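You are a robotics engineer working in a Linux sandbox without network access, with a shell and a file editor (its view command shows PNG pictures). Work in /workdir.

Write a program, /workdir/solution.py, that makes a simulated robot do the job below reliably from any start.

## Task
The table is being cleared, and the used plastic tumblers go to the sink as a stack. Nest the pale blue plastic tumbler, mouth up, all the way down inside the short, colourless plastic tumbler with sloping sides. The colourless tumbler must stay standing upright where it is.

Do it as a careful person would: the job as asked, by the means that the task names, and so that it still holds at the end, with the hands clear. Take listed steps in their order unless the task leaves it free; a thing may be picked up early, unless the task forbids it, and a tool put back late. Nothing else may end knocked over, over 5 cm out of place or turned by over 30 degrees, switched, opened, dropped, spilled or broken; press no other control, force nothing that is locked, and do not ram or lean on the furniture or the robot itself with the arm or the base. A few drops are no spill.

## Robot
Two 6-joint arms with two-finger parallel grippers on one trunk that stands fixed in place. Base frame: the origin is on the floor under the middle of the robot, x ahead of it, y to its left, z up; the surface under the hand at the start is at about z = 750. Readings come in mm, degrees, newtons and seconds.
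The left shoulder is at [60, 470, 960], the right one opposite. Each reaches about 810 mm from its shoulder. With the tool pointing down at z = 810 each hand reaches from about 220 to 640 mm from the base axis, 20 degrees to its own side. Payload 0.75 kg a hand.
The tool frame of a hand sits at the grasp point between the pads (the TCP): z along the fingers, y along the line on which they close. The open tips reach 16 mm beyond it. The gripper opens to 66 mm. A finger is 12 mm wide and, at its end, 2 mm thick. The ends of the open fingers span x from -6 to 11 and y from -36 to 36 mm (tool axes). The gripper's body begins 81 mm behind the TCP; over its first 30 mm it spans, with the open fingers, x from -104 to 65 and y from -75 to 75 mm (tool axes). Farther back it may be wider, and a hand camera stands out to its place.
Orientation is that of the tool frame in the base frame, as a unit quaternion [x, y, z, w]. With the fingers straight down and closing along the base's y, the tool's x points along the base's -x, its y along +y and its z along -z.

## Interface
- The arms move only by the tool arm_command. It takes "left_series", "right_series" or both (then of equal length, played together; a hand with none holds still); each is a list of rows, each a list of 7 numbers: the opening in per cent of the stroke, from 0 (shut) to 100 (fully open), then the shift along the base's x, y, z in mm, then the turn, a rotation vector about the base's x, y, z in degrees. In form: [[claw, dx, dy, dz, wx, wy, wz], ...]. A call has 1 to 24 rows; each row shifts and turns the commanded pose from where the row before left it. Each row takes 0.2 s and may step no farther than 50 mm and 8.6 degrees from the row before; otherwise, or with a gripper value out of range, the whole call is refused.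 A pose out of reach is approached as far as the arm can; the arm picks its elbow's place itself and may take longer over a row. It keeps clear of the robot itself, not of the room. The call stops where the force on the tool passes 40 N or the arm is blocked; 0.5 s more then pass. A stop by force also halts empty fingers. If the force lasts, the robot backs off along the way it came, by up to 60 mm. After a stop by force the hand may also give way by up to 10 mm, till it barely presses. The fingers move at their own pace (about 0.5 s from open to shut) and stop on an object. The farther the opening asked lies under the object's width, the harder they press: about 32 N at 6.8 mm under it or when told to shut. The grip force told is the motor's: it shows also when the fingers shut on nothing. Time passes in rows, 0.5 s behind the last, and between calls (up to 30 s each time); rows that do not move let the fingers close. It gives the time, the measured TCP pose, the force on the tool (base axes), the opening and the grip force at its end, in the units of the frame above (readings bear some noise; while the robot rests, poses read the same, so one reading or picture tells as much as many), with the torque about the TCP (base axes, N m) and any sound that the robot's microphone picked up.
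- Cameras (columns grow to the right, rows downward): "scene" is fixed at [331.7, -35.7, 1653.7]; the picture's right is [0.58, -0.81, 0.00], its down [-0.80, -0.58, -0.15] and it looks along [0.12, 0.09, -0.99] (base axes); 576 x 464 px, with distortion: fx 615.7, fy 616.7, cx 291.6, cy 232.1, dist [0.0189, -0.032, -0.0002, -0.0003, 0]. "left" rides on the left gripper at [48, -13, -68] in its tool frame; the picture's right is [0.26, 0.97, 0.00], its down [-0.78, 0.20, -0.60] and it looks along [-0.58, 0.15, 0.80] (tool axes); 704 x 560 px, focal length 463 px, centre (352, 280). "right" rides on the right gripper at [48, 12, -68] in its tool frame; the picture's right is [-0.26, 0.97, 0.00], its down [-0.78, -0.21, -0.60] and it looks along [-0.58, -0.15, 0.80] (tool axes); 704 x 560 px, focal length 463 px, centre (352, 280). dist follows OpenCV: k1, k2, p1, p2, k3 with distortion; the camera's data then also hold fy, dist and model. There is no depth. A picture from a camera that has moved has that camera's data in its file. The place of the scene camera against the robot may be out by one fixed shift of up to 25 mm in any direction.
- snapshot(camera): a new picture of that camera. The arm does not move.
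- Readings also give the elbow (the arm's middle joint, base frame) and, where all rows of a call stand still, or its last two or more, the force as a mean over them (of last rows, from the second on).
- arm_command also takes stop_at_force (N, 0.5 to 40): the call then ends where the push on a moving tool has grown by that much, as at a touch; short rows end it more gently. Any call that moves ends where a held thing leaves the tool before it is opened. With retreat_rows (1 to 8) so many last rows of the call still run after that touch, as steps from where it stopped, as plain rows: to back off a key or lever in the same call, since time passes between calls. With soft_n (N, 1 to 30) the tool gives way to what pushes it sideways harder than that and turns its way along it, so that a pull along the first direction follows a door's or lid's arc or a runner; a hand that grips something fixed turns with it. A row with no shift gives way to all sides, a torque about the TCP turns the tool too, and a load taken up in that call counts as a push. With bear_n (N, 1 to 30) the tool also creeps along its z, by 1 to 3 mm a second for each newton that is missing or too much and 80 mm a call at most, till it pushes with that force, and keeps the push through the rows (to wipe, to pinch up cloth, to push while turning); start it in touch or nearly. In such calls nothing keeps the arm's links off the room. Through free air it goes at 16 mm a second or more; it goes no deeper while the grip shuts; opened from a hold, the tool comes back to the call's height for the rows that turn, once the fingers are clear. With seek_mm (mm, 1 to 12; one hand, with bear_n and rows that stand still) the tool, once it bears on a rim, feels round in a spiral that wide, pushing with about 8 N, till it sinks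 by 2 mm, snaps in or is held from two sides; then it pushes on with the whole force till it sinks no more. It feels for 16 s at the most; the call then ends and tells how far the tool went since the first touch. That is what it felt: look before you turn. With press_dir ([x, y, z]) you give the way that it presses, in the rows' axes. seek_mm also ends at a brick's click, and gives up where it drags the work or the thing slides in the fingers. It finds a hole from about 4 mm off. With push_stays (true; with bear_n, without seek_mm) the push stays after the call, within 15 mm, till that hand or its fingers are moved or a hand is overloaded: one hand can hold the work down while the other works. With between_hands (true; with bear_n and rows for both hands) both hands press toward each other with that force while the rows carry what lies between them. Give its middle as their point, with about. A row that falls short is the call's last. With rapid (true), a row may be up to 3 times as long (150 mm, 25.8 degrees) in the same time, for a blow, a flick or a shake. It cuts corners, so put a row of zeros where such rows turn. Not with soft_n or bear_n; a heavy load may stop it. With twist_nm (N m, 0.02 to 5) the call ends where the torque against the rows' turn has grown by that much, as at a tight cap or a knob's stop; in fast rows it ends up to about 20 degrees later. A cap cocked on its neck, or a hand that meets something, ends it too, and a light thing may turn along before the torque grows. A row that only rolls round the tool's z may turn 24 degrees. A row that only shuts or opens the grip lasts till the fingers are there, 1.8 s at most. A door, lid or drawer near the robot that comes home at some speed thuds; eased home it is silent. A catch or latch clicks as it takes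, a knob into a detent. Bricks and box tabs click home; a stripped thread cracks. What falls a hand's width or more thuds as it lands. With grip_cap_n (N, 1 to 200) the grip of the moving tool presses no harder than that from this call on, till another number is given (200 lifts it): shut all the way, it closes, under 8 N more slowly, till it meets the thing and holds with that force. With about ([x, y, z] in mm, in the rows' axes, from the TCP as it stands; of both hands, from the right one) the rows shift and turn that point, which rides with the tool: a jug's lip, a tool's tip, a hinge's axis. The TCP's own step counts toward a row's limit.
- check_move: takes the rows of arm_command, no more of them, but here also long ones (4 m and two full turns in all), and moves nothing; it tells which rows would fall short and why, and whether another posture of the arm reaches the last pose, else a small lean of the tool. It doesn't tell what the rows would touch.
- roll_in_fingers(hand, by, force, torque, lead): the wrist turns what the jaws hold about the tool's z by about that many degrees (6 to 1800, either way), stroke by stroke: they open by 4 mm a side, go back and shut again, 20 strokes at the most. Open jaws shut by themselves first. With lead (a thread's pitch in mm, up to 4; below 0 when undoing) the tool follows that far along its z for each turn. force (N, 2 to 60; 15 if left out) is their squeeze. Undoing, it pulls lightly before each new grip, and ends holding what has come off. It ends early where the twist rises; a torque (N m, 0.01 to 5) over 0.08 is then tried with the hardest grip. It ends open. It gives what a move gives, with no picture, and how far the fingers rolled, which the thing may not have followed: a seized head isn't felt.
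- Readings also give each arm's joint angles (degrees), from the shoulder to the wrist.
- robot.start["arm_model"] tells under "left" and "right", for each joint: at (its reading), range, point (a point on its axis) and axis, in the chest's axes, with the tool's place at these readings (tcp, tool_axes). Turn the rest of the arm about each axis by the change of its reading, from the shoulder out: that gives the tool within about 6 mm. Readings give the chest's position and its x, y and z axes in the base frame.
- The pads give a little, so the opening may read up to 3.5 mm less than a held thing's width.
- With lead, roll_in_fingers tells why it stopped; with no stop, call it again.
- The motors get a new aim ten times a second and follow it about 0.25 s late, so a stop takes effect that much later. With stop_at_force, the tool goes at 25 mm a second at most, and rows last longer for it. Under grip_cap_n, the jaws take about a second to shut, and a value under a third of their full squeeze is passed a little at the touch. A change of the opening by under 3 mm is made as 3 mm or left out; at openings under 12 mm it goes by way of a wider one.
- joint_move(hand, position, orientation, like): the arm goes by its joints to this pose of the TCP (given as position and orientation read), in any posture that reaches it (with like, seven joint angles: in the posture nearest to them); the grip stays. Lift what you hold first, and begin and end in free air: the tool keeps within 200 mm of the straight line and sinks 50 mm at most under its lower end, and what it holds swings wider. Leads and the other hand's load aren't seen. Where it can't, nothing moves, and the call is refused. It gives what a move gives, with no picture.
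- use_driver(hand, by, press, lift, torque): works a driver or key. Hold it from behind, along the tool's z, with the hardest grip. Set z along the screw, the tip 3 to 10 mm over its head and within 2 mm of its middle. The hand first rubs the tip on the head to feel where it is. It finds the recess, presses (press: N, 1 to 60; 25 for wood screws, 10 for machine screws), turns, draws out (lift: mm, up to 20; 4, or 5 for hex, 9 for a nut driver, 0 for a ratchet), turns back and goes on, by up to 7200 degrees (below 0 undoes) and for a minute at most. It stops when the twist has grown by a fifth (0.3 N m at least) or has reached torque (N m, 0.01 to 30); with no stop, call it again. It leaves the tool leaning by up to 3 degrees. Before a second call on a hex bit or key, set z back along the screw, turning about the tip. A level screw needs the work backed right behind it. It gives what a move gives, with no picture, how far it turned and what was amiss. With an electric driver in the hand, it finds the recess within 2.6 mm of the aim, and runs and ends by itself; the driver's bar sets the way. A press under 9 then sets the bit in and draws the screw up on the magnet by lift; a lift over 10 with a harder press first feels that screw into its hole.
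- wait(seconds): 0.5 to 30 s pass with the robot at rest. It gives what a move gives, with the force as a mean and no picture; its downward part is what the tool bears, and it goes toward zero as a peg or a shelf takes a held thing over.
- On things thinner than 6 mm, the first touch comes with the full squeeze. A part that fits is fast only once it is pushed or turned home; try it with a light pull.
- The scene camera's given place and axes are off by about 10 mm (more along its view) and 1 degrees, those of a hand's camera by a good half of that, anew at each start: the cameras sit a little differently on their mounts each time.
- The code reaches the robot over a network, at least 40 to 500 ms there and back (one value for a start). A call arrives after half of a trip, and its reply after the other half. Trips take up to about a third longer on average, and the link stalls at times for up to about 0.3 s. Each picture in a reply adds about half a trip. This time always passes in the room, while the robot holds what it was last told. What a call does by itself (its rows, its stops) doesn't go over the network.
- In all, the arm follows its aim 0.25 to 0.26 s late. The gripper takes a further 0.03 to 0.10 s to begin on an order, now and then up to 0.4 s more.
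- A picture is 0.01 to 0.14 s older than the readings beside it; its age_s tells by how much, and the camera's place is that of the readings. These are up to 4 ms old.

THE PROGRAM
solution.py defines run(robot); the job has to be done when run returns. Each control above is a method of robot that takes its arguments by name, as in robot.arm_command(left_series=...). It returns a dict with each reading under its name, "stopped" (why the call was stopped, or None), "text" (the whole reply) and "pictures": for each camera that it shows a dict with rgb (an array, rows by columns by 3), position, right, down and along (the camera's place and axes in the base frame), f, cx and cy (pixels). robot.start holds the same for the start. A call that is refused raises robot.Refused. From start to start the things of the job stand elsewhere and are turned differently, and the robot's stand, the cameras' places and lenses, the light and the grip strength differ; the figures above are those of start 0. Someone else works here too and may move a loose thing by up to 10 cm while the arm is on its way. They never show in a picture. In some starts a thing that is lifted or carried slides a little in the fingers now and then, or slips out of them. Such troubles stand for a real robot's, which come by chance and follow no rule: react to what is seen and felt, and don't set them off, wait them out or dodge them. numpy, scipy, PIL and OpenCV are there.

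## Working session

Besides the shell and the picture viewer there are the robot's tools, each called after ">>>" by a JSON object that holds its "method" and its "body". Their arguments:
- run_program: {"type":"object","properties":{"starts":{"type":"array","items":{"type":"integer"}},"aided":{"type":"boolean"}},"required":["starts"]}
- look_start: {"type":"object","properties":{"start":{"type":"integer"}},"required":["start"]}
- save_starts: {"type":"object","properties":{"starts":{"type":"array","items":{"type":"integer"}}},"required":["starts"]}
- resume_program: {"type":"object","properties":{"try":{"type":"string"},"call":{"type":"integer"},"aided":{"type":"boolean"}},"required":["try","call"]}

Start 0 reads:
clock: 0.0
left_position: [307.7, 176.8, 1106.9]
left_orientation: [0.0, 1.0, 0.004, -0.004]
left_force: [0.0, -0.7, 1.1]
left_ft_torque: [0.04, 0.08, -0.02]
left_opening: 66.0
left_finger_force: 0.1
left_joint angles: [49.9, 6.1, 0.0, 73.4, 0.0, 101.2, 49.8]
left_elbow: [119.1, 400.0, 1251.9]
right_position: [337.3, -106.5, 1020.9]
right_orientation: [0.0, 1.0, -0.005, -0.003]
right_force: [0.7, 1.6, -0.4]
right_ft_torque: [-0.04, -0.03, 0.02]
right_opening: 66.0
right_finger_force: 0.1
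right_joint angles: [52.7, 20.2, 0.0, 69.9, -0.1, 90.6, 52.6]
right_elbow: [157.0, -342.9, 1220.9]
chest position: [0.1, 0.1, 960.1]
chest axes: [[1.0, 0.0, 0.0], [0.0, 1.0, 0.0], [0.0, 0.0, 1.0]]
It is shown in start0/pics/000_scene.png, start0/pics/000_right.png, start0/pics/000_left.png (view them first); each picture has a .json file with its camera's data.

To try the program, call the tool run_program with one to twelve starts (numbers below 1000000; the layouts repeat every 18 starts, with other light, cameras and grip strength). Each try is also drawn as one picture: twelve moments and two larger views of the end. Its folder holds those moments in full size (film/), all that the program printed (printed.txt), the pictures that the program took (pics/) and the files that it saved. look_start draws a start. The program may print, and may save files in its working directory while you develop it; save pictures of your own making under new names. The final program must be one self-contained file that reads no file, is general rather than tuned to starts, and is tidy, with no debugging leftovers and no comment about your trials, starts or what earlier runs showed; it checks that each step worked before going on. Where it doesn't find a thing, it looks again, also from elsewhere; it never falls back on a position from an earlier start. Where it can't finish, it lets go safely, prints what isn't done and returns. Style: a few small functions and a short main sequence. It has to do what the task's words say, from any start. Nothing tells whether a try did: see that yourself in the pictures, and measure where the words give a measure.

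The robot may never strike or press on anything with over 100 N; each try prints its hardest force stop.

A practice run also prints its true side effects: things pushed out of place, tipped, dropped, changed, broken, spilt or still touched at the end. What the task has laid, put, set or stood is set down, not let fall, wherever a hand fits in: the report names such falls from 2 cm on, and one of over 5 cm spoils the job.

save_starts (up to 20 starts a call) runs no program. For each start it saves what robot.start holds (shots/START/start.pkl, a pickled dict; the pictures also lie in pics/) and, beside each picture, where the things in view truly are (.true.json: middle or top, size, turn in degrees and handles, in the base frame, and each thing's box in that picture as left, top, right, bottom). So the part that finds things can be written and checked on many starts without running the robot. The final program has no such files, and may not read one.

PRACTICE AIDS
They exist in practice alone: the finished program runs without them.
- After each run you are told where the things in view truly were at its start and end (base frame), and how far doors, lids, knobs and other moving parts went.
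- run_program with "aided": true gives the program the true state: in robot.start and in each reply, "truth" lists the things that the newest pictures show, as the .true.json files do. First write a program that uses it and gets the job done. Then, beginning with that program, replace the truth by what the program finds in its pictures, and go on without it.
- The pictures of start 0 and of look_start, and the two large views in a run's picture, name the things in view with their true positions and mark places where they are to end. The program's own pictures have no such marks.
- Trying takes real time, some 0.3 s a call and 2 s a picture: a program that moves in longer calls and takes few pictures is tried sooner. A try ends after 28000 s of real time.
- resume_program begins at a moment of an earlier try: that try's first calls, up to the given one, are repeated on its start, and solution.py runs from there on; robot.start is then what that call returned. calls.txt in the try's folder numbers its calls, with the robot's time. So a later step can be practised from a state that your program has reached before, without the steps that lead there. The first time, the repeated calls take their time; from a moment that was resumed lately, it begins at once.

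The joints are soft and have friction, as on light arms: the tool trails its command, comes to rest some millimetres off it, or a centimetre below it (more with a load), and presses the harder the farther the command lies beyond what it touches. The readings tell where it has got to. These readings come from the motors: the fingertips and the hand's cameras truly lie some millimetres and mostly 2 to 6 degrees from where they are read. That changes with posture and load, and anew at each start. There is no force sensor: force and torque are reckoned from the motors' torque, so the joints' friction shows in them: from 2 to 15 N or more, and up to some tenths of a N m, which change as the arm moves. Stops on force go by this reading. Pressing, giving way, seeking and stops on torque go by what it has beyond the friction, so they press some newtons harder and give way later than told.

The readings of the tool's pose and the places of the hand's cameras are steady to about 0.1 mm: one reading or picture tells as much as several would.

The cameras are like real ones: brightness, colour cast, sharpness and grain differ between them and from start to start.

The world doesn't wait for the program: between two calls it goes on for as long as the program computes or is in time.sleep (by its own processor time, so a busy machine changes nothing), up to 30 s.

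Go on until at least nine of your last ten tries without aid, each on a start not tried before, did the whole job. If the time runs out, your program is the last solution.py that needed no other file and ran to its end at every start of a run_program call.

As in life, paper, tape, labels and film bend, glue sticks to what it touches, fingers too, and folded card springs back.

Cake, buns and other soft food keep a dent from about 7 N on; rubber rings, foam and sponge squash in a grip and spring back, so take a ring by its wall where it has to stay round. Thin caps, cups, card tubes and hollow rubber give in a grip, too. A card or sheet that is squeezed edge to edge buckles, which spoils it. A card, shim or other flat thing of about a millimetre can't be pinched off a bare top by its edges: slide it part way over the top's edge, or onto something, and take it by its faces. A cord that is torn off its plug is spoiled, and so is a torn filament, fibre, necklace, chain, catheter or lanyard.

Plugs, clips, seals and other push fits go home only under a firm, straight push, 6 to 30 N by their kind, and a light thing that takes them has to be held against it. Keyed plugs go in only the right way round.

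```bash
cd /workdir; ls -laR . | head -50; cat start0/pics/*.json; nproc; python3 -c "import cv2, scipy, numpy; print(cv2.__version__, scipy.__version__, numpy.__version__)"; pip list 2>/dev/null
```

```text
.:
total 16
drwxr-xr-x  4 agent agent 4096 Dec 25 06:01 .
drwxr-xr-x 22 root  root  4096 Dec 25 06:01 ..
drwxr-xr-x  2 agent agent 4096 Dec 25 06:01 pics
drwxr-xr-x  3 agent agent 4096 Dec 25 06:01 start0

./pics:
total 8
drwxr-xr-x 2 agent agent 4096 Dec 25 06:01 .
drwxr-xr-x 4 agent agent 4096 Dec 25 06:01 ..

./start0:
total 12
drwxr-xr-x 3 agent agent 4096 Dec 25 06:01 .
drwxr-xr-x 4 agent agent 4096 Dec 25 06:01 ..
drwxr-xr-x 2 agent agent 4096 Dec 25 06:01 pics

./start0/pics:
total 1276
drwxr-xr-x 2 agent agent   4096 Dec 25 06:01 .
drwxr-xr-x 3 agent agent   4096 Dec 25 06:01 ..
-rw-r--r-- 1 agent agent    195 Jan  1  1970 000_left.json
-rw-r--r-- 1 agent agent 442600 Jan  1  1970 000_left.png
-rw-r--r-- 1 agent agent    196 Jan  1  1970 000_right.json
-rw-r--r-- 1 agent agent 469288 Jan  1  1970 000_right.png
-rw-r--r-- 1 agent agent    273 Jan  1  1970 000_scene.json
-rw-r--r-- 1 agent agent 367011 Jan  1  1970 000_scene.png
{"position": [261.0, 163.4, 1175.3], "right": [-0.2551, 0.9669, 0.0116], "down": [0.7808, 0.199, 0.5922], "along": [0.5703, 0.1601, -0.8057], "f": 463.1, "cx": 352.0, "cy": 280.0, "age_s": 0.086}{"position": [288.9, -92.6, 1089.4], "right": [0.2555, 0.9668, -0.0118], "down": [0.7802, -0.1989, 0.593], "along": [0.571, -0.1608, -0.8051], "f": 463.1, "cx": 352.0, "cy": 280.0, "age_s": 0.084}{"position": [331.7, -35.7, 1653.7], "right": [0.5826, -0.8127, 0.0], "down": [-0.8034, -0.5759, -0.151], "along": [0.1228, 0.088, -0.9885], "f": 615.7, "cx": 291.6, "cy": 232.1, "fy": 616.7, "dist": [0.0189, -0.032, -0.0002, -0.0003, 0], "model": "radial",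 "age_s": 0.102}2
4.12.0 1.16.1 2.3.5
```

View /workdir/start0/pics/000_scene.png

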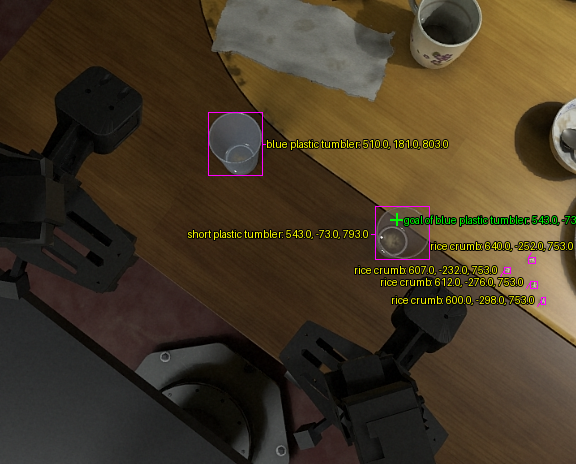

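View /workdir/start0/pics/000_right.png

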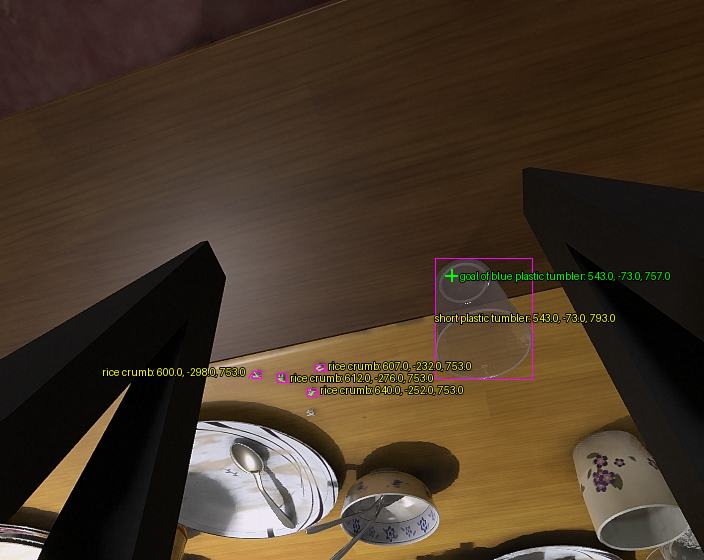

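View /workdir/start0/pics/000_left.png

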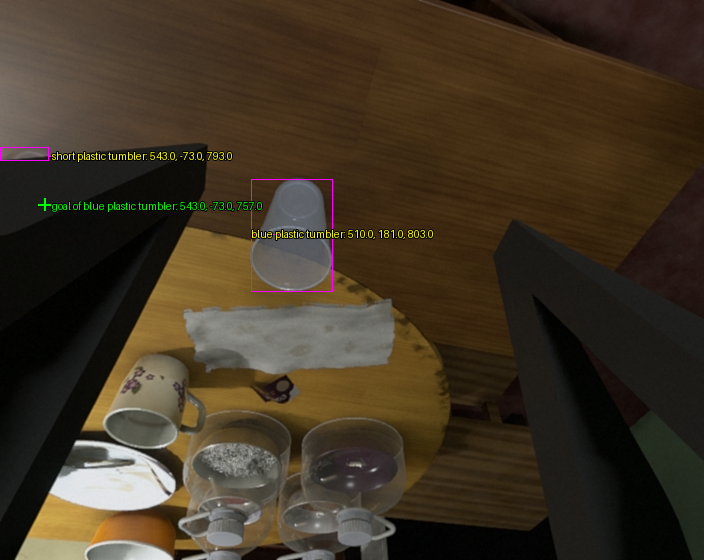

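>>> {"method": "save_starts", "body": {"starts": [0,1,2,3,4,5,6,7,8,9,10,11,12,13,14,15,16,17]}}

```text
shots/0: start.pkl, pics/000_scene.true.json, pics/000_right.true.json, pics/000_left.true.json
shots/1: start.pkl, pics/000_scene.true.json, pics/000_right.true.json, pics/000_left.true.json
shots/2: start.pkl, pics/000_scene.true.json, pics/000_right.true.json, pics/000_left.true.json
shots/3: start.pkl, pics/000_scene.true.json, pics/000_right.true.json, pics/000_left.true.json
shots/4: start.pkl, pics/000_scene.true.json, pics/000_right.true.json, pics/000_left.true.json
shots/5: start.pkl, pics/000_scene.true.json, pics/000_right.true.json, pics/000_left.true.json
shots/6: start.pkl, pics/000_scene.true.json, pics/000_right.true.json, pics/000_left.true.json
shots/7: start.pkl, pics/000_scene.true.json, pics/000_right.true.json, pics/000_left.true.json
shots/8: start.pkl, pics/000_scene.true.json, pics/000_right.true.json, pics/000_left.true.json
shots/9: start.pkl, pics/000_scene.true.json, pics/000_right.true.json, pics/000_left.true.json
shots/10: start.pkl, pics/000_scene.true.json, pics/000_right.true.json, pics/000_left.true.json
shots/11: start.pkl, pics/000_scene.true.json, pics/000_right.true.json, pics/000_left.true.json
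shots/12: start.pkl, pics/000_scene.true.json, pics/000_right.true.json, pics/000_left.true.json
shots/13: start.pkl, pics/000_scene.true.json, pics/000_right.true.json, pics/000_left.true.json
shots/14: start.pkl, pics/000_scene.true.json, pics/000_right.true.json, pics/000_left.true.json
shots/15: start.pkl, pics/000_scene.true.json, pics/000_right.true.json, pics/000_left.true.json
shots/16: start.pkl, pics/000_scene.true.json, pics/000_right.true.json, pics/000_left.true.json
shots/17: start.pkl, pics/000_scene.true.json, pics/000_right.true.json, pics/000_left.true.json
```

```bash
cd /workdir; ls -R shots/0; cat shots/0/pics/000_scene.true.json; echo; python3 -c "
import pickle
s=pickle.load(open('shots/0/start.pkl','rb'))
for k,v in s.items():
    if k=='pictures':
        for c,p in v.items(): print(c,{a:(b if a!='rgb' else (b.shape,b.dtype)) for a,b in p.items()})
    else: print(k,repr(v))
"
python3 - <<'E'
import json,pickle
for i in range(18):
    s=pickle.load(open(f'/workdir/shots/{i}/start.pkl','rb'))
    seen={}
    for c in ['scene','left','right']:
        t=json.load(open(f'/workdir/shots/{i}/pics/000_{c}.true.json'))
        t=t if isinstance(t,list) else t.get('things',t)
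        for o in t:
            if 'crumb' in o['name']: continue
            seen.setdefault(o['name'],[{k:v for k,v in o.items() if k not in('box','name')},[]])[1].append(c)
    print(i,s['left_position'],s['right_position'],s['pictures']['scene']['position'])
    for k,v in seen.items(): print('   ',k,v)
E
```

```text
shots/0:
pics
start.pkl

shots/0/pics:
000_left.json
000_left.png
000_left.true.json
000_right.json
000_right.png
000_right.true.json
000_scene.json
000_scene.png
000_scene.true.json
{"time_s": 0.0, "things": [{"name": "blue plastic tumbler", "centre": [510.0, 181.0, 803.0], "size": [70.0, 70.0, 105.0], "yaw": -12.0, "tilt": 0, "foot_top_z": [750.0, 855.0], "box": [208, 112, 262, 175]}, {"name": "short plastic tumbler", "centre": [543.0, -73.0, 793.0], "size": [70.0, 70.0, 85.0], "yaw": 19.0, "tilt": 0, "foot_top_z": [750.0, 835.0], "box": [375, 206, 429, 259]}, {"name": "rice crumb", "centre": [607.0, -232.0, 753.0], "size": [8.0, 7.0, 6.0], "yaw": 120.0, "tilt": 0, "foot_top_z": [750.0, 756.0], "box": [504, 267, 510, 273]}, {"name": "rice crumb", "centre": [612.0, -276.0, 753.0], "size": [7.0, 9.0, 6.0], "yaw": -90.0, "tilt": 0, "foot_top_z": [750.0, 756.0], "box": [530, 281, 537, 288]}, {"name": "rice crumb", "centre": [600.0, -298.0, 753.0], "size": [9.0, 6.0, 6.0], "yaw": 50.0, "tilt": 0, "foot_top_z": [750.0, 756.0], "box": [541, 297, 545, 304]}, {"name": "rice crumb", "centre": [640.0, -252.0, 753.0], "size": [9.0, 9.0, 6.0], "yaw": -20.0, "tilt": 0, "foot_top_z": [750.0, 756.0], "box": [528, 257, 535, 263]}]}
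stopped None
text 'clock: 0.0\nleft_position: [307.7, 176.8, 1106.9]\nleft_orientation: [0.0, 1.0, 0.004, -0.004]\nleft_force: [0.0, -0.7, 1.1]\nleft_ft_torque: [0.04, 0.08, -0.02]\nleft_opening: 66.0\nleft_finger_force: 0.1\nleft_joint angles: [49.9, 6.1, 0.0, 73.4, 0.0, 101.2, 49.8]\nleft_elbow: [119.1, 400.0, 1251.9]\nright_position: [337.3, -106.5, 1020.9]\nright_orientation: [0.0, 1.0, -0.005, -0.003]\nright_force: [0.7, 1.6, -0.4]\nright_ft_torque: [-0.04, -0.03, 0.02]\nright_opening: 66.0\nright_finger_force: 0.1\nright_joint angles: [52.7, 20.2, 0.0, 69.9, -0.1, 90.6, 52.6]\nright_elbow: [157.0, -342.9, 1220.9]\nchest position: [0.1, 0.1, 960.1]\nchest axes: [[1.0, 0.0, 0.0], [0.0, 1.0, 0.0], [0.0, 0.0, 1.0]]'
clock 0.0
left_position [307.7, 176.8, 1106.9]
left_orientation [0.0, 1.0, 0.004, -0.004]
left_force [0.0, -0.7, 1.1]
left_ft_torque [0.04, 0.08, -0.02]
left_opening 66.0
left_finger_force 0.1
left_joint angles [49.9, 6.1, 0.0, 73.4, 0.0, 101.2, 49.8]
left_elbow [119.1, 400.0, 1251.9]
right_position [337.3, -106.5, 1020.9]
right_orientation [0.0, 1.0, -0.005, -0.003]
right_force [0.7, 1.6, -0.4]
right_ft_torque [-0.04, -0.03, 0.02]
right_opening 66.0
right_finger_force 0.1
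right_joint angles [52.7, 20.2, 0.0, 69.9, -0.1, 90.6, 52.6]
right_elbow [157.0, -342.9, 1220.9]
chest position [0.1, 0.1, 960.1]
chest axes [[1.0, 0.0, 0.0], [0.0, 1.0, 0.0], [0.0, 0.0, 1.0]]
scene {'position': array([ 331.7,  -35.7, 1653.7]), 'right': array([ 0.5826, -0.8127,  0.    ]), 'down': array([-0.8034, -0.5759, -0.151 ]), 'along': array([ 0.1228,  0.088 , -0.9885]), 'f': 615.7, 'cx': 291.6, 'cy': 232.1, 'fy': 616.7, 'dist': array([ 0.0189, -0.032 , -0.0002, -0.0003,  0.    ]), 'model': 'radial', 'age_s': 0.102, 'rgb': ((464, 576, 3), dtype('uint8'))}
right {'position': array([ 288.9,  -92.6, 1089.4]), 'right': array([ 0.2555,  0.9668, -0.0118]), 'down': array([ 0.7802, -0.1989,  0.593 ]), 'along': array([ 0.571 , -0.1608, -0.8051]), 'f': 463.1, 'cx': 352.0, 'cy': 280.0, 'age_s': 0.084, 'rgb': ((560, 704, 3), dtype('uint8'))}
left {'position': array([ 261. ,  163.4, 1175.3]), 'right': array([-0.2551,  0.9669,  0.0116]), 'down': array([0.7808, 0.199 , 0.5922]), 'along': array([ 0.5703,  0.1601, -0.8057]), 'f': 463.1, 'cx': 352.0, 'cy': 280.0, 'age_s': 0.086, 'rgb': ((560, 704, 3), dtype('uint8'))}
arm_model {'left': {'at': [49.85, 6.09, 0.0, 73.43, -0.04, 101.16, 49.77], 'range': [[-175.0, 175.0], [-104.0, 70.0], [0.0, 0.0], [2.0, 178.0], [-175.0, 175.0], [-105.0, 126.0], [-175.0, 175.0]], 'point': [[60.0, 470.0, -48.0], [60.0, 470.0, 0.0], [60.0, 470.0, 0.0], [118.7, 400.4, 292.0], [245.5, 250.1, 328.3], [308.9, 174.9, 346.5], [308.1, 175.9, 241.8]], 'axis': [[0.0, 0.0, -1.0], [0.7644, 0.6447, 0.0], [0.0, 0.0, 0.0], [0.7644, 0.6447, 0.0], [-0.634, 0.7517, -0.1818], [0.7643, 0.6448, 0.0007], [0.0072, -0.0096, 0.9999]], 'slides': [False, False, False, False, False, False, False], 'tcp': [307.5, 176.8, 146.8], 'tool_axes': [[-1.0, 0.0005, 0.0064], [0.0006, 1.0, 0.0096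], [-0.0064, 0.0096, -0.9999]]}, 'right': {'at': [52.7, 20.21, 0.0, 69.85, -0.07, 90.63, 52.62], 'range': [[-175.0, 175.0], [-104.0, 70.0], [0.0, 0.0], [2.0, 178.0], [-175.0, 175.0], [-105.0, 126.0], [-175.0, 175.0]], 'point': [[60.0, -470.0, -48.1], [60.0, -470.0, 0.0], [60.0, -470.0, 0.0], [156.7, -343.1, 261.0], [277.9, -184.0, 260.7], [338.5, -104.5, 260.6], [337.8, -105.6, 155.9]], 'axis': [[0.0, 0.0, 1.0], [-0.7955, 0.606, 0.0], [0.0, 0.0, 0.0], [-0.7955, 0.606, 0.0], [0.606, 0.7955, -0.0011], [-0.7955, 0.606, -0.0012], [-0.0065, -0.0104, -0.9999]], 'slides': [False, False, False, False, False, False, False], 'tcp': [337.3, -106.5, 60.9], 'tool_axes': [[-1.0, -0.0006, 0.0057], [-0.0006, 0.9999, -0.0104], [-0.0057, -0.0104, -0.9999]]}}
0 [307.7, 176.8, 1106.9] [337.3, -106.5, 1020.9] [ 331.7  -35.7 1653.7]
    blue plastic tumbler [{'centre': [510.0, 181.0, 803.0], 'size': [70.0, 70.0, 105.0], 'yaw': -12.0, 'tilt': 0, 'foot_top_z': [750.0, 855.0]}, ['scene', 'left', 'right']]
    short plastic tumbler [{'centre': [543.0, -73.0, 793.0], 'size': [70.0, 70.0, 85.0], 'yaw': 19.0, 'tilt': 0, 'foot_top_z': [750.0, 835.0]}, ['scene', 'left', 'right']]
1 [311.7, 169.5, 1067.7] [282.2, -66.7, 1092.1] [ 329.8   72.7 1646. ]
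    blue plastic tumbler [{'centre': [417.0, 146.0, 803.0], 'size': [70.0, 70.0, 105.0], 'yaw': -169.0, 'tilt': 0, 'foot_top_z': [750.0, 855.0]}, ['scene', 'left', 'right']]
    short plastic tumbler [{'centre': [355.0, -50.0, 793.0], 'size': [70.0, 70.0, 85.0], 'yaw': -179.0, 'tilt': 0, 'foot_top_z': [750.0, 835.0]}, ['scene', 'left', 'right']]
2 [285.8, 210.3, 1123.7] [287.6, -38.6, 1048.8] [ 507.6  282.8 1634.1]
    blue plastic tumbler [{'centre': [393.0, 159.0, 803.0], 'size': [70.0, 70.0, 105.0], 'yaw': 131.0, 'tilt': 0, 'foot_top_z': [750.0, 855.0]}, ['scene', 'left', 'right']]
    short plastic tumbler [{'centre': [558.0, 10.0, 793.0], 'size': [70.0, 70.0, 85.0], 'yaw': 5.0, 'tilt': 0, 'foot_top_z': [750.0, 835.0]}, ['scene', 'left', 'right']]
3 [337.7, 247.9, 1070.5] [350.1, -55.1, 1020.0] [  31.7  -81.3 1617.2]
    blue plastic tumbler [{'centre': [411.0, 166.0, 803.0], 'size': [70.0, 70.0, 105.0], 'yaw': -56.0, 'tilt': 0, 'foot_top_z': [750.0, 855.0]}, ['scene', 'left', 'right']]
    short plastic tumbler [{'centre': [320.0, -45.0, 793.0], 'size': [70.0, 70.0, 85.0], 'yaw': -178.0, 'tilt': 0, 'foot_top_z': [750.0, 835.0]}, ['scene', 'left', 'right']]
    dish rag [{'centre': [619.0, 214.0, 753.0], 'corners': [[712.0, 109.0, 755.0], [634.0, 354.0, 753.0], [520.0, 320.0, 754.0], [602.0, 72.0, 754.0]], 'top_z': 760.0, 'own_corners': [[520.0, 320.0, 754.0], [602.0, 72.0, 754.0], [712.0, 109.0, 755.0], [634.0, 354.0, 753.0]], 'lies_open': 0.99}, ['scene', 'left', 'right']]
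4 [345.2, 79.0, 1019.7] [317.0, -158.1, 1098.3] [ 410.7  252.4 1979.2]
    blue plastic tumbler [{'centre': [450.0, 86.0, 803.0], 'size': [70.0, 70.0, 105.0], 'yaw': -68.0, 'tilt': 0, 'foot_top_z': [750.0, 855.0]}, ['scene', 'left', 'right']]
    short plastic tumbler [{'centre': [268.0, -171.0, 793.0], 'size': [70.0, 70.0, 85.0], 'yaw': -80.0, 'tilt': 0, 'foot_top_z': [750.0, 835.0]}, ['scene', 'left', 'right']]
    dish rag [{'centre': [619.0, 214.0, 753.0], 'corners': [[712.0, 109.0, 755.0], [634.0, 354.0, 753.0], [520.0, 320.0, 754.0], [602.0, 72.0, 754.0]], 'top_z': 760.0, 'own_corners': [[520.0, 320.0, 754.0], [602.0, 72.0, 754.0], [712.0, 109.0, 755.0], [634.0, 354.0, 753.0]], 'lies_open': 0.99}, ['scene', 'left', 'right']]
    flower mug [{'centre': [734.0, 64.0, 798.0], 'size': [123.0, 88.0, 95.0], 'yaw': 73.0, 'tilt': 0, 'foot_top_z': [750.0, 845.0], 'handles': [[749.0, 116.0, 808.0]]}, ['scene', 'left', 'right']]
5 [344.1, 82.4, 1020.4] [305.9, -179.0, 1096.1] [ 442.1 -127.6 1613. ]
    blue plastic tumbler [{'centre': [427.0, 51.0, 803.0], 'size': [70.0, 70.0, 105.0], 'yaw': -108.0, 'tilt': 0, 'foot_top_z': [750.0, 855.0]}, ['scene', 'left', 'right']]
    short plastic tumbler [{'centre': [384.0, -155.0, 793.0], 'size': [70.0, 70.0, 85.0], 'yaw': -66.0, 'tilt': 0, 'foot_top_z': [750.0, 835.0]}, ['scene', 'left', 'right']]
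6 [299.3, 188.5, 1121.0] [343.9, -84.4, 1019.5] [ 171.4  113.6 1669.8]
    blue plastic tumbler [{'centre': [246.0, 44.0, 803.0], 'size': [70.0, 70.0, 105.0], 'yaw': 94.0, 'tilt': 0, 'foot_top_z': [750.0, 855.0]}, ['scene', 'left', 'right']]
    short plastic tumbler [{'centre': [434.0, 26.0, 793.0], 'size': [70.0, 70.0, 85.0], 'yaw': 171.0, 'tilt': 0, 'foot_top_z': [750.0, 835.0]}, ['scene', 'left', 'right']]
7 [351.6, 42.6, 1018.8] [356.0, -273.9, 1073.3] [  54.4 -221.2 1621.9]
    blue plastic tumbler [{'centre': [382.0, 50.0, 803.0], 'size': [70.0, 70.0, 105.0], 'yaw': -135.0, 'tilt': 0, 'foot_top_z': [750.0, 855.0]}, ['scene', 'left', 'right']]
    short plastic tumbler [{'centre': [321.0, -245.0, 793.0], 'size': [70.0, 70.0, 85.0], 'yaw': 49.0, 'tilt': 0, 'foot_top_z': [750.0, 835.0]}, ['scene', 'left', 'right']]
    dish rag [{'centre': [669.0, 214.0, 753.0], 'corners': [[762.0, 109.0, 755.0], [684.0, 354.0, 753.0], [570.0, 320.0, 754.0], [652.0, 72.0, 754.0]], 'top_z': 760.0, 'own_corners': [[570.0, 320.0, 754.0], [652.0, 72.0, 754.0], [762.0, 109.0, 755.0], [684.0, 354.0, 753.0]], 'lies_open': 0.99}, ['scene', 'left', 'right']]
8 [358.8, 215.7, 1047.3] [346.0, -75.5, 1020.7] [ -15.    -6.8 1631.2]
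    blue plastic tumbler [{'centre': [383.0, 222.0, 803.0], 'size': [70.0, 70.0, 105.0], 'yaw': 51.0, 'tilt': 0, 'foot_top_z': [750.0, 855.0]}, ['scene', 'left', 'right']]
    short plastic tumbler [{'centre': [354.0, -140.0, 793.0], 'size': [70.0, 70.0, 85.0], 'yaw': -178.0, 'tilt': 0, 'foot_top_z': [750.0, 835.0]}, ['scene', 'left', 'right']]
9 [334.0, 118.9, 1020.3] [336.3, -111.9, 1040.7] [  45.5 -159.4 1615.9]
    blue plastic tumbler [{'centre': [278.0, 130.0, 803.0], 'size': [70.0, 70.0, 105.0], 'yaw': -117.0, 'tilt': 0, 'foot_top_z': [750.0, 855.0]}, ['scene', 'left', 'right']]
    short plastic tumbler [{'centre': [280.0, -112.0, 793.0], 'size': [70.0, 70.0, 85.0], 'yaw': 73.0, 'tilt': 0, 'foot_top_z': [750.0, 835.0]}, ['scene', 'left', 'right']]
    dish rag [{'centre': [619.0, 264.0, 753.0], 'corners': [[712.0, 159.0, 755.0], [634.0, 404.0, 753.0], [520.0, 370.0, 754.0], [602.0, 122.0, 754.0]], 'top_z': 760.0, 'own_corners': [[520.0, 370.0, 754.0], [602.0, 122.0, 754.0], [712.0, 159.0, 755.0], [634.0, 404.0, 753.0]], 'lies_open': 0.99}, ['scene', 'left', 'right']]
10 [325.9, 138.8, 1021.4] [363.9, -206.4, 1022.2] [ 658.3  -63.1 1612.4]
    blue plastic tumbler [{'centre': [550.0, 90.0, 803.0], 'size': [70.0, 70.0, 105.0], 'yaw': -145.0, 'tilt': 0, 'foot_top_z': [750.0, 855.0]}, ['scene', 'left', 'right']]
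    short plastic tumbler [{'centre': [419.0, -188.0, 793.0], 'size': [70.0, 70.0, 85.0], 'yaw': -105.0, 'tilt': 0, 'foot_top_z': [750.0, 835.0]}, ['scene', 'left', 'right']]
11 [343.8, 84.8, 1020.5] [371.4, -192.3, 1021.1] [  34.1 -159.  1595.9]
    blue plastic tumbler [{'centre': [340.0, 79.0, 803.0], 'size': [70.0, 70.0, 105.0], 'yaw': -17.0, 'tilt': 0, 'foot_top_z': [750.0, 855.0]}, ['scene', 'left', 'right']]
    short plastic tumbler [{'centre': [308.0, -131.0, 793.0], 'size': [70.0, 70.0, 85.0], 'yaw': 130.0, 'tilt': 0, 'foot_top_z': [750.0, 835.0]}, ['scene', 'left', 'right']]
    dirty spoon [{'centre': [730.0, -311.0, 766.0], 'size': [180.0, 39.0, 16.0], 'yaw': 0.0, 'tilt': 8, 'foot_top_z': [750.0, 782.0], 'handles': [[766.0, -311.0, 773.0]]}, ['scene', 'left', 'right']]
12 [281.9, 69.9, 1078.8] [349.3, -230.8, 1060.8] [  50.6  -84.4 1594.5]
    blue plastic tumbler [{'centre': [469.0, -7.0, 803.0], 'size': [70.0, 70.0, 105.0], 'yaw': -82.0, 'tilt': 0, 'foot_top_z': [750.0, 855.0]}, ['scene', 'left', 'right']]
    short plastic tumbler [{'centre': [331.0, -129.0, 793.0], 'size': [70.0, 70.0, 85.0], 'yaw': 2.0, 'tilt': 0, 'foot_top_z': [750.0, 835.0]}, ['scene', 'left', 'right']]
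13 [288.2, 206.7, 1112.9] [352.3, -33.0, 1019.6] [ 174.7  264.5 1674.6]
    blue plastic tumbler [{'centre': [474.0, 275.0, 803.0], 'size': [70.0, 70.0, 105.0], 'yaw': -90.0, 'tilt': 0, 'foot_top_z': [750.0, 855.0]}, ['scene', 'left', 'right']]
    short plastic tumbler [{'centre': [344.0, -8.0, 793.0], 'size': [70.0, 70.0, 85.0], 'yaw': -7.0, 'tilt': 0, 'foot_top_z': [750.0, 835.0]}, ['scene', 'left', 'right']]
14 [431.5, 274.7, 1021.5] [339.9, -98.9, 1020.3] [-113.2 -164.2 1990.1]
    blue plastic tumbler [{'centre': [300.0, 204.0, 803.0], 'size': [70.0, 70.0, 105.0], 'yaw': -177.0, 'tilt': 0, 'foot_top_z': [750.0, 855.0]}, ['scene', 'left', 'right']]
    short plastic tumbler [{'centre': [267.0, -141.0, 793.0], 'size': [70.0, 70.0, 85.0], 'yaw': -148.0, 'tilt': 0, 'foot_top_z': [750.0, 835.0]}, ['scene', 'left', 'right']]
    dish rag [{'centre': [619.0, 264.0, 753.0], 'corners': [[712.0, 159.0, 755.0], [634.0, 404.0, 753.0], [520.0, 370.0, 754.0], [602.0, 122.0, 754.0]], 'top_z': 760.0, 'own_corners': [[520.0, 370.0, 754.0], [602.0, 122.0, 754.0], [712.0, 159.0, 755.0], [634.0, 404.0, 753.0]], 'lies_open': 0.99}, ['scene', 'left', 'right']]
    empty sachet [{'centre': [736.0, 260.0, 756.0], 'corners': [[773.0, 251.0, 750.0], [736.0, 299.0, 750.0], [698.0, 270.0, 750.0], [736.0, 221.0, 751.0]], 'top_z': 762.0, 'own_corners': [[698.0, 270.0, 750.0], [736.0, 221.0, 751.0], [773.0, 251.0, 750.0], [736.0, 299.0, 750.0]], 'lies_open': 1.0}, ['scene', 'left', 'right']]
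    flower mug [{'centre': [734.0, 114.0, 798.0], 'size': [123.0, 88.0, 95.0], 'yaw': 73.0, 'tilt': 0, 'foot_top_z': [750.0, 845.0], 'handles': [[749.0, 166.0, 808.0]]}, ['scene', 'left', 'right']]
15 [301.4, 186.4, 1080.6] [326.3, -137.4, 1053.2] [ 474.3  -74.9 1626.1]
    blue plastic tumbler [{'centre': [439.0, 159.0, 803.0], 'size': [70.0, 70.0, 105.0], 'yaw': 176.0, 'tilt': 0, 'foot_top_z': [750.0, 855.0]}, ['scene', 'left', 'right']]
    short plastic tumbler [{'centre': [465.0, -65.0, 793.0], 'size': [70.0, 70.0, 85.0], 'yaw': -64.0, 'tilt': 0, 'foot_top_z': [750.0, 835.0]}, ['scene', 'left', 'right']]
16 [317.5, 157.4, 1061.6] [270.7, -104.2, 1060.6] [ 529.5  -61.3 1628.2]
    blue plastic tumbler [{'centre': [526.0, 88.0, 803.0], 'size': [70.0, 70.0, 105.0], 'yaw': -168.0, 'tilt': 0, 'foot_top_z': [750.0, 855.0]}, ['scene', 'left', 'right']]
    short plastic tumbler [{'centre': [383.0, -37.0, 793.0], 'size': [70.0, 70.0, 85.0], 'yaw': 78.0, 'tilt': 0, 'foot_top_z': [750.0, 835.0]}, ['scene', 'left', 'right']]
17 [287.6, 42.6, 1082.7] [348.9, -277.0, 1066.2] [ 565.  -137.9 1600.9]
    blue plastic tumbler [{'centre': [447.0, 63.0, 803.0], 'size': [70.0, 70.0, 105.0], 'yaw': -125.0, 'tilt': 0, 'foot_top_z': [750.0, 855.0]}, ['scene', 'left', 'right']]
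    short plastic tumbler [{'centre': [396.0, -213.0, 793.0], 'size': [70.0, 70.0, 85.0], 'yaw': 150.0, 'tilt': 0, 'foot_top_z': [750.0, 835.0]}, ['scene', 'left', 'right']]
```

```bash
cd /workdir; mkdir -p v; python3 - <<'E'
import pickle,cv2,numpy as np
for c in ['scene','left','right']:
  for part in range(2):
    ims=[]
    for i in range(part*9,part*9+9):
        s=pickle.load(open(f'/workdir/shots/{i}/start.pkl','rb'))
        im=s['pictures'][c]['rgb'][:,:,::-1].copy()
        im=cv2.resize(im,(576,464))
        cv2.putText(im,str(i),(5,25),0,0.8,(0,255,0),2)
        ims.append(im)
    cv2.imwrite(f'v/{c}{part}.jpg',np.vstack([np.hstack(ims[k*3:k*3+3]) for k in range(3)]),[1,92])
E
```

```text
(no output)
```

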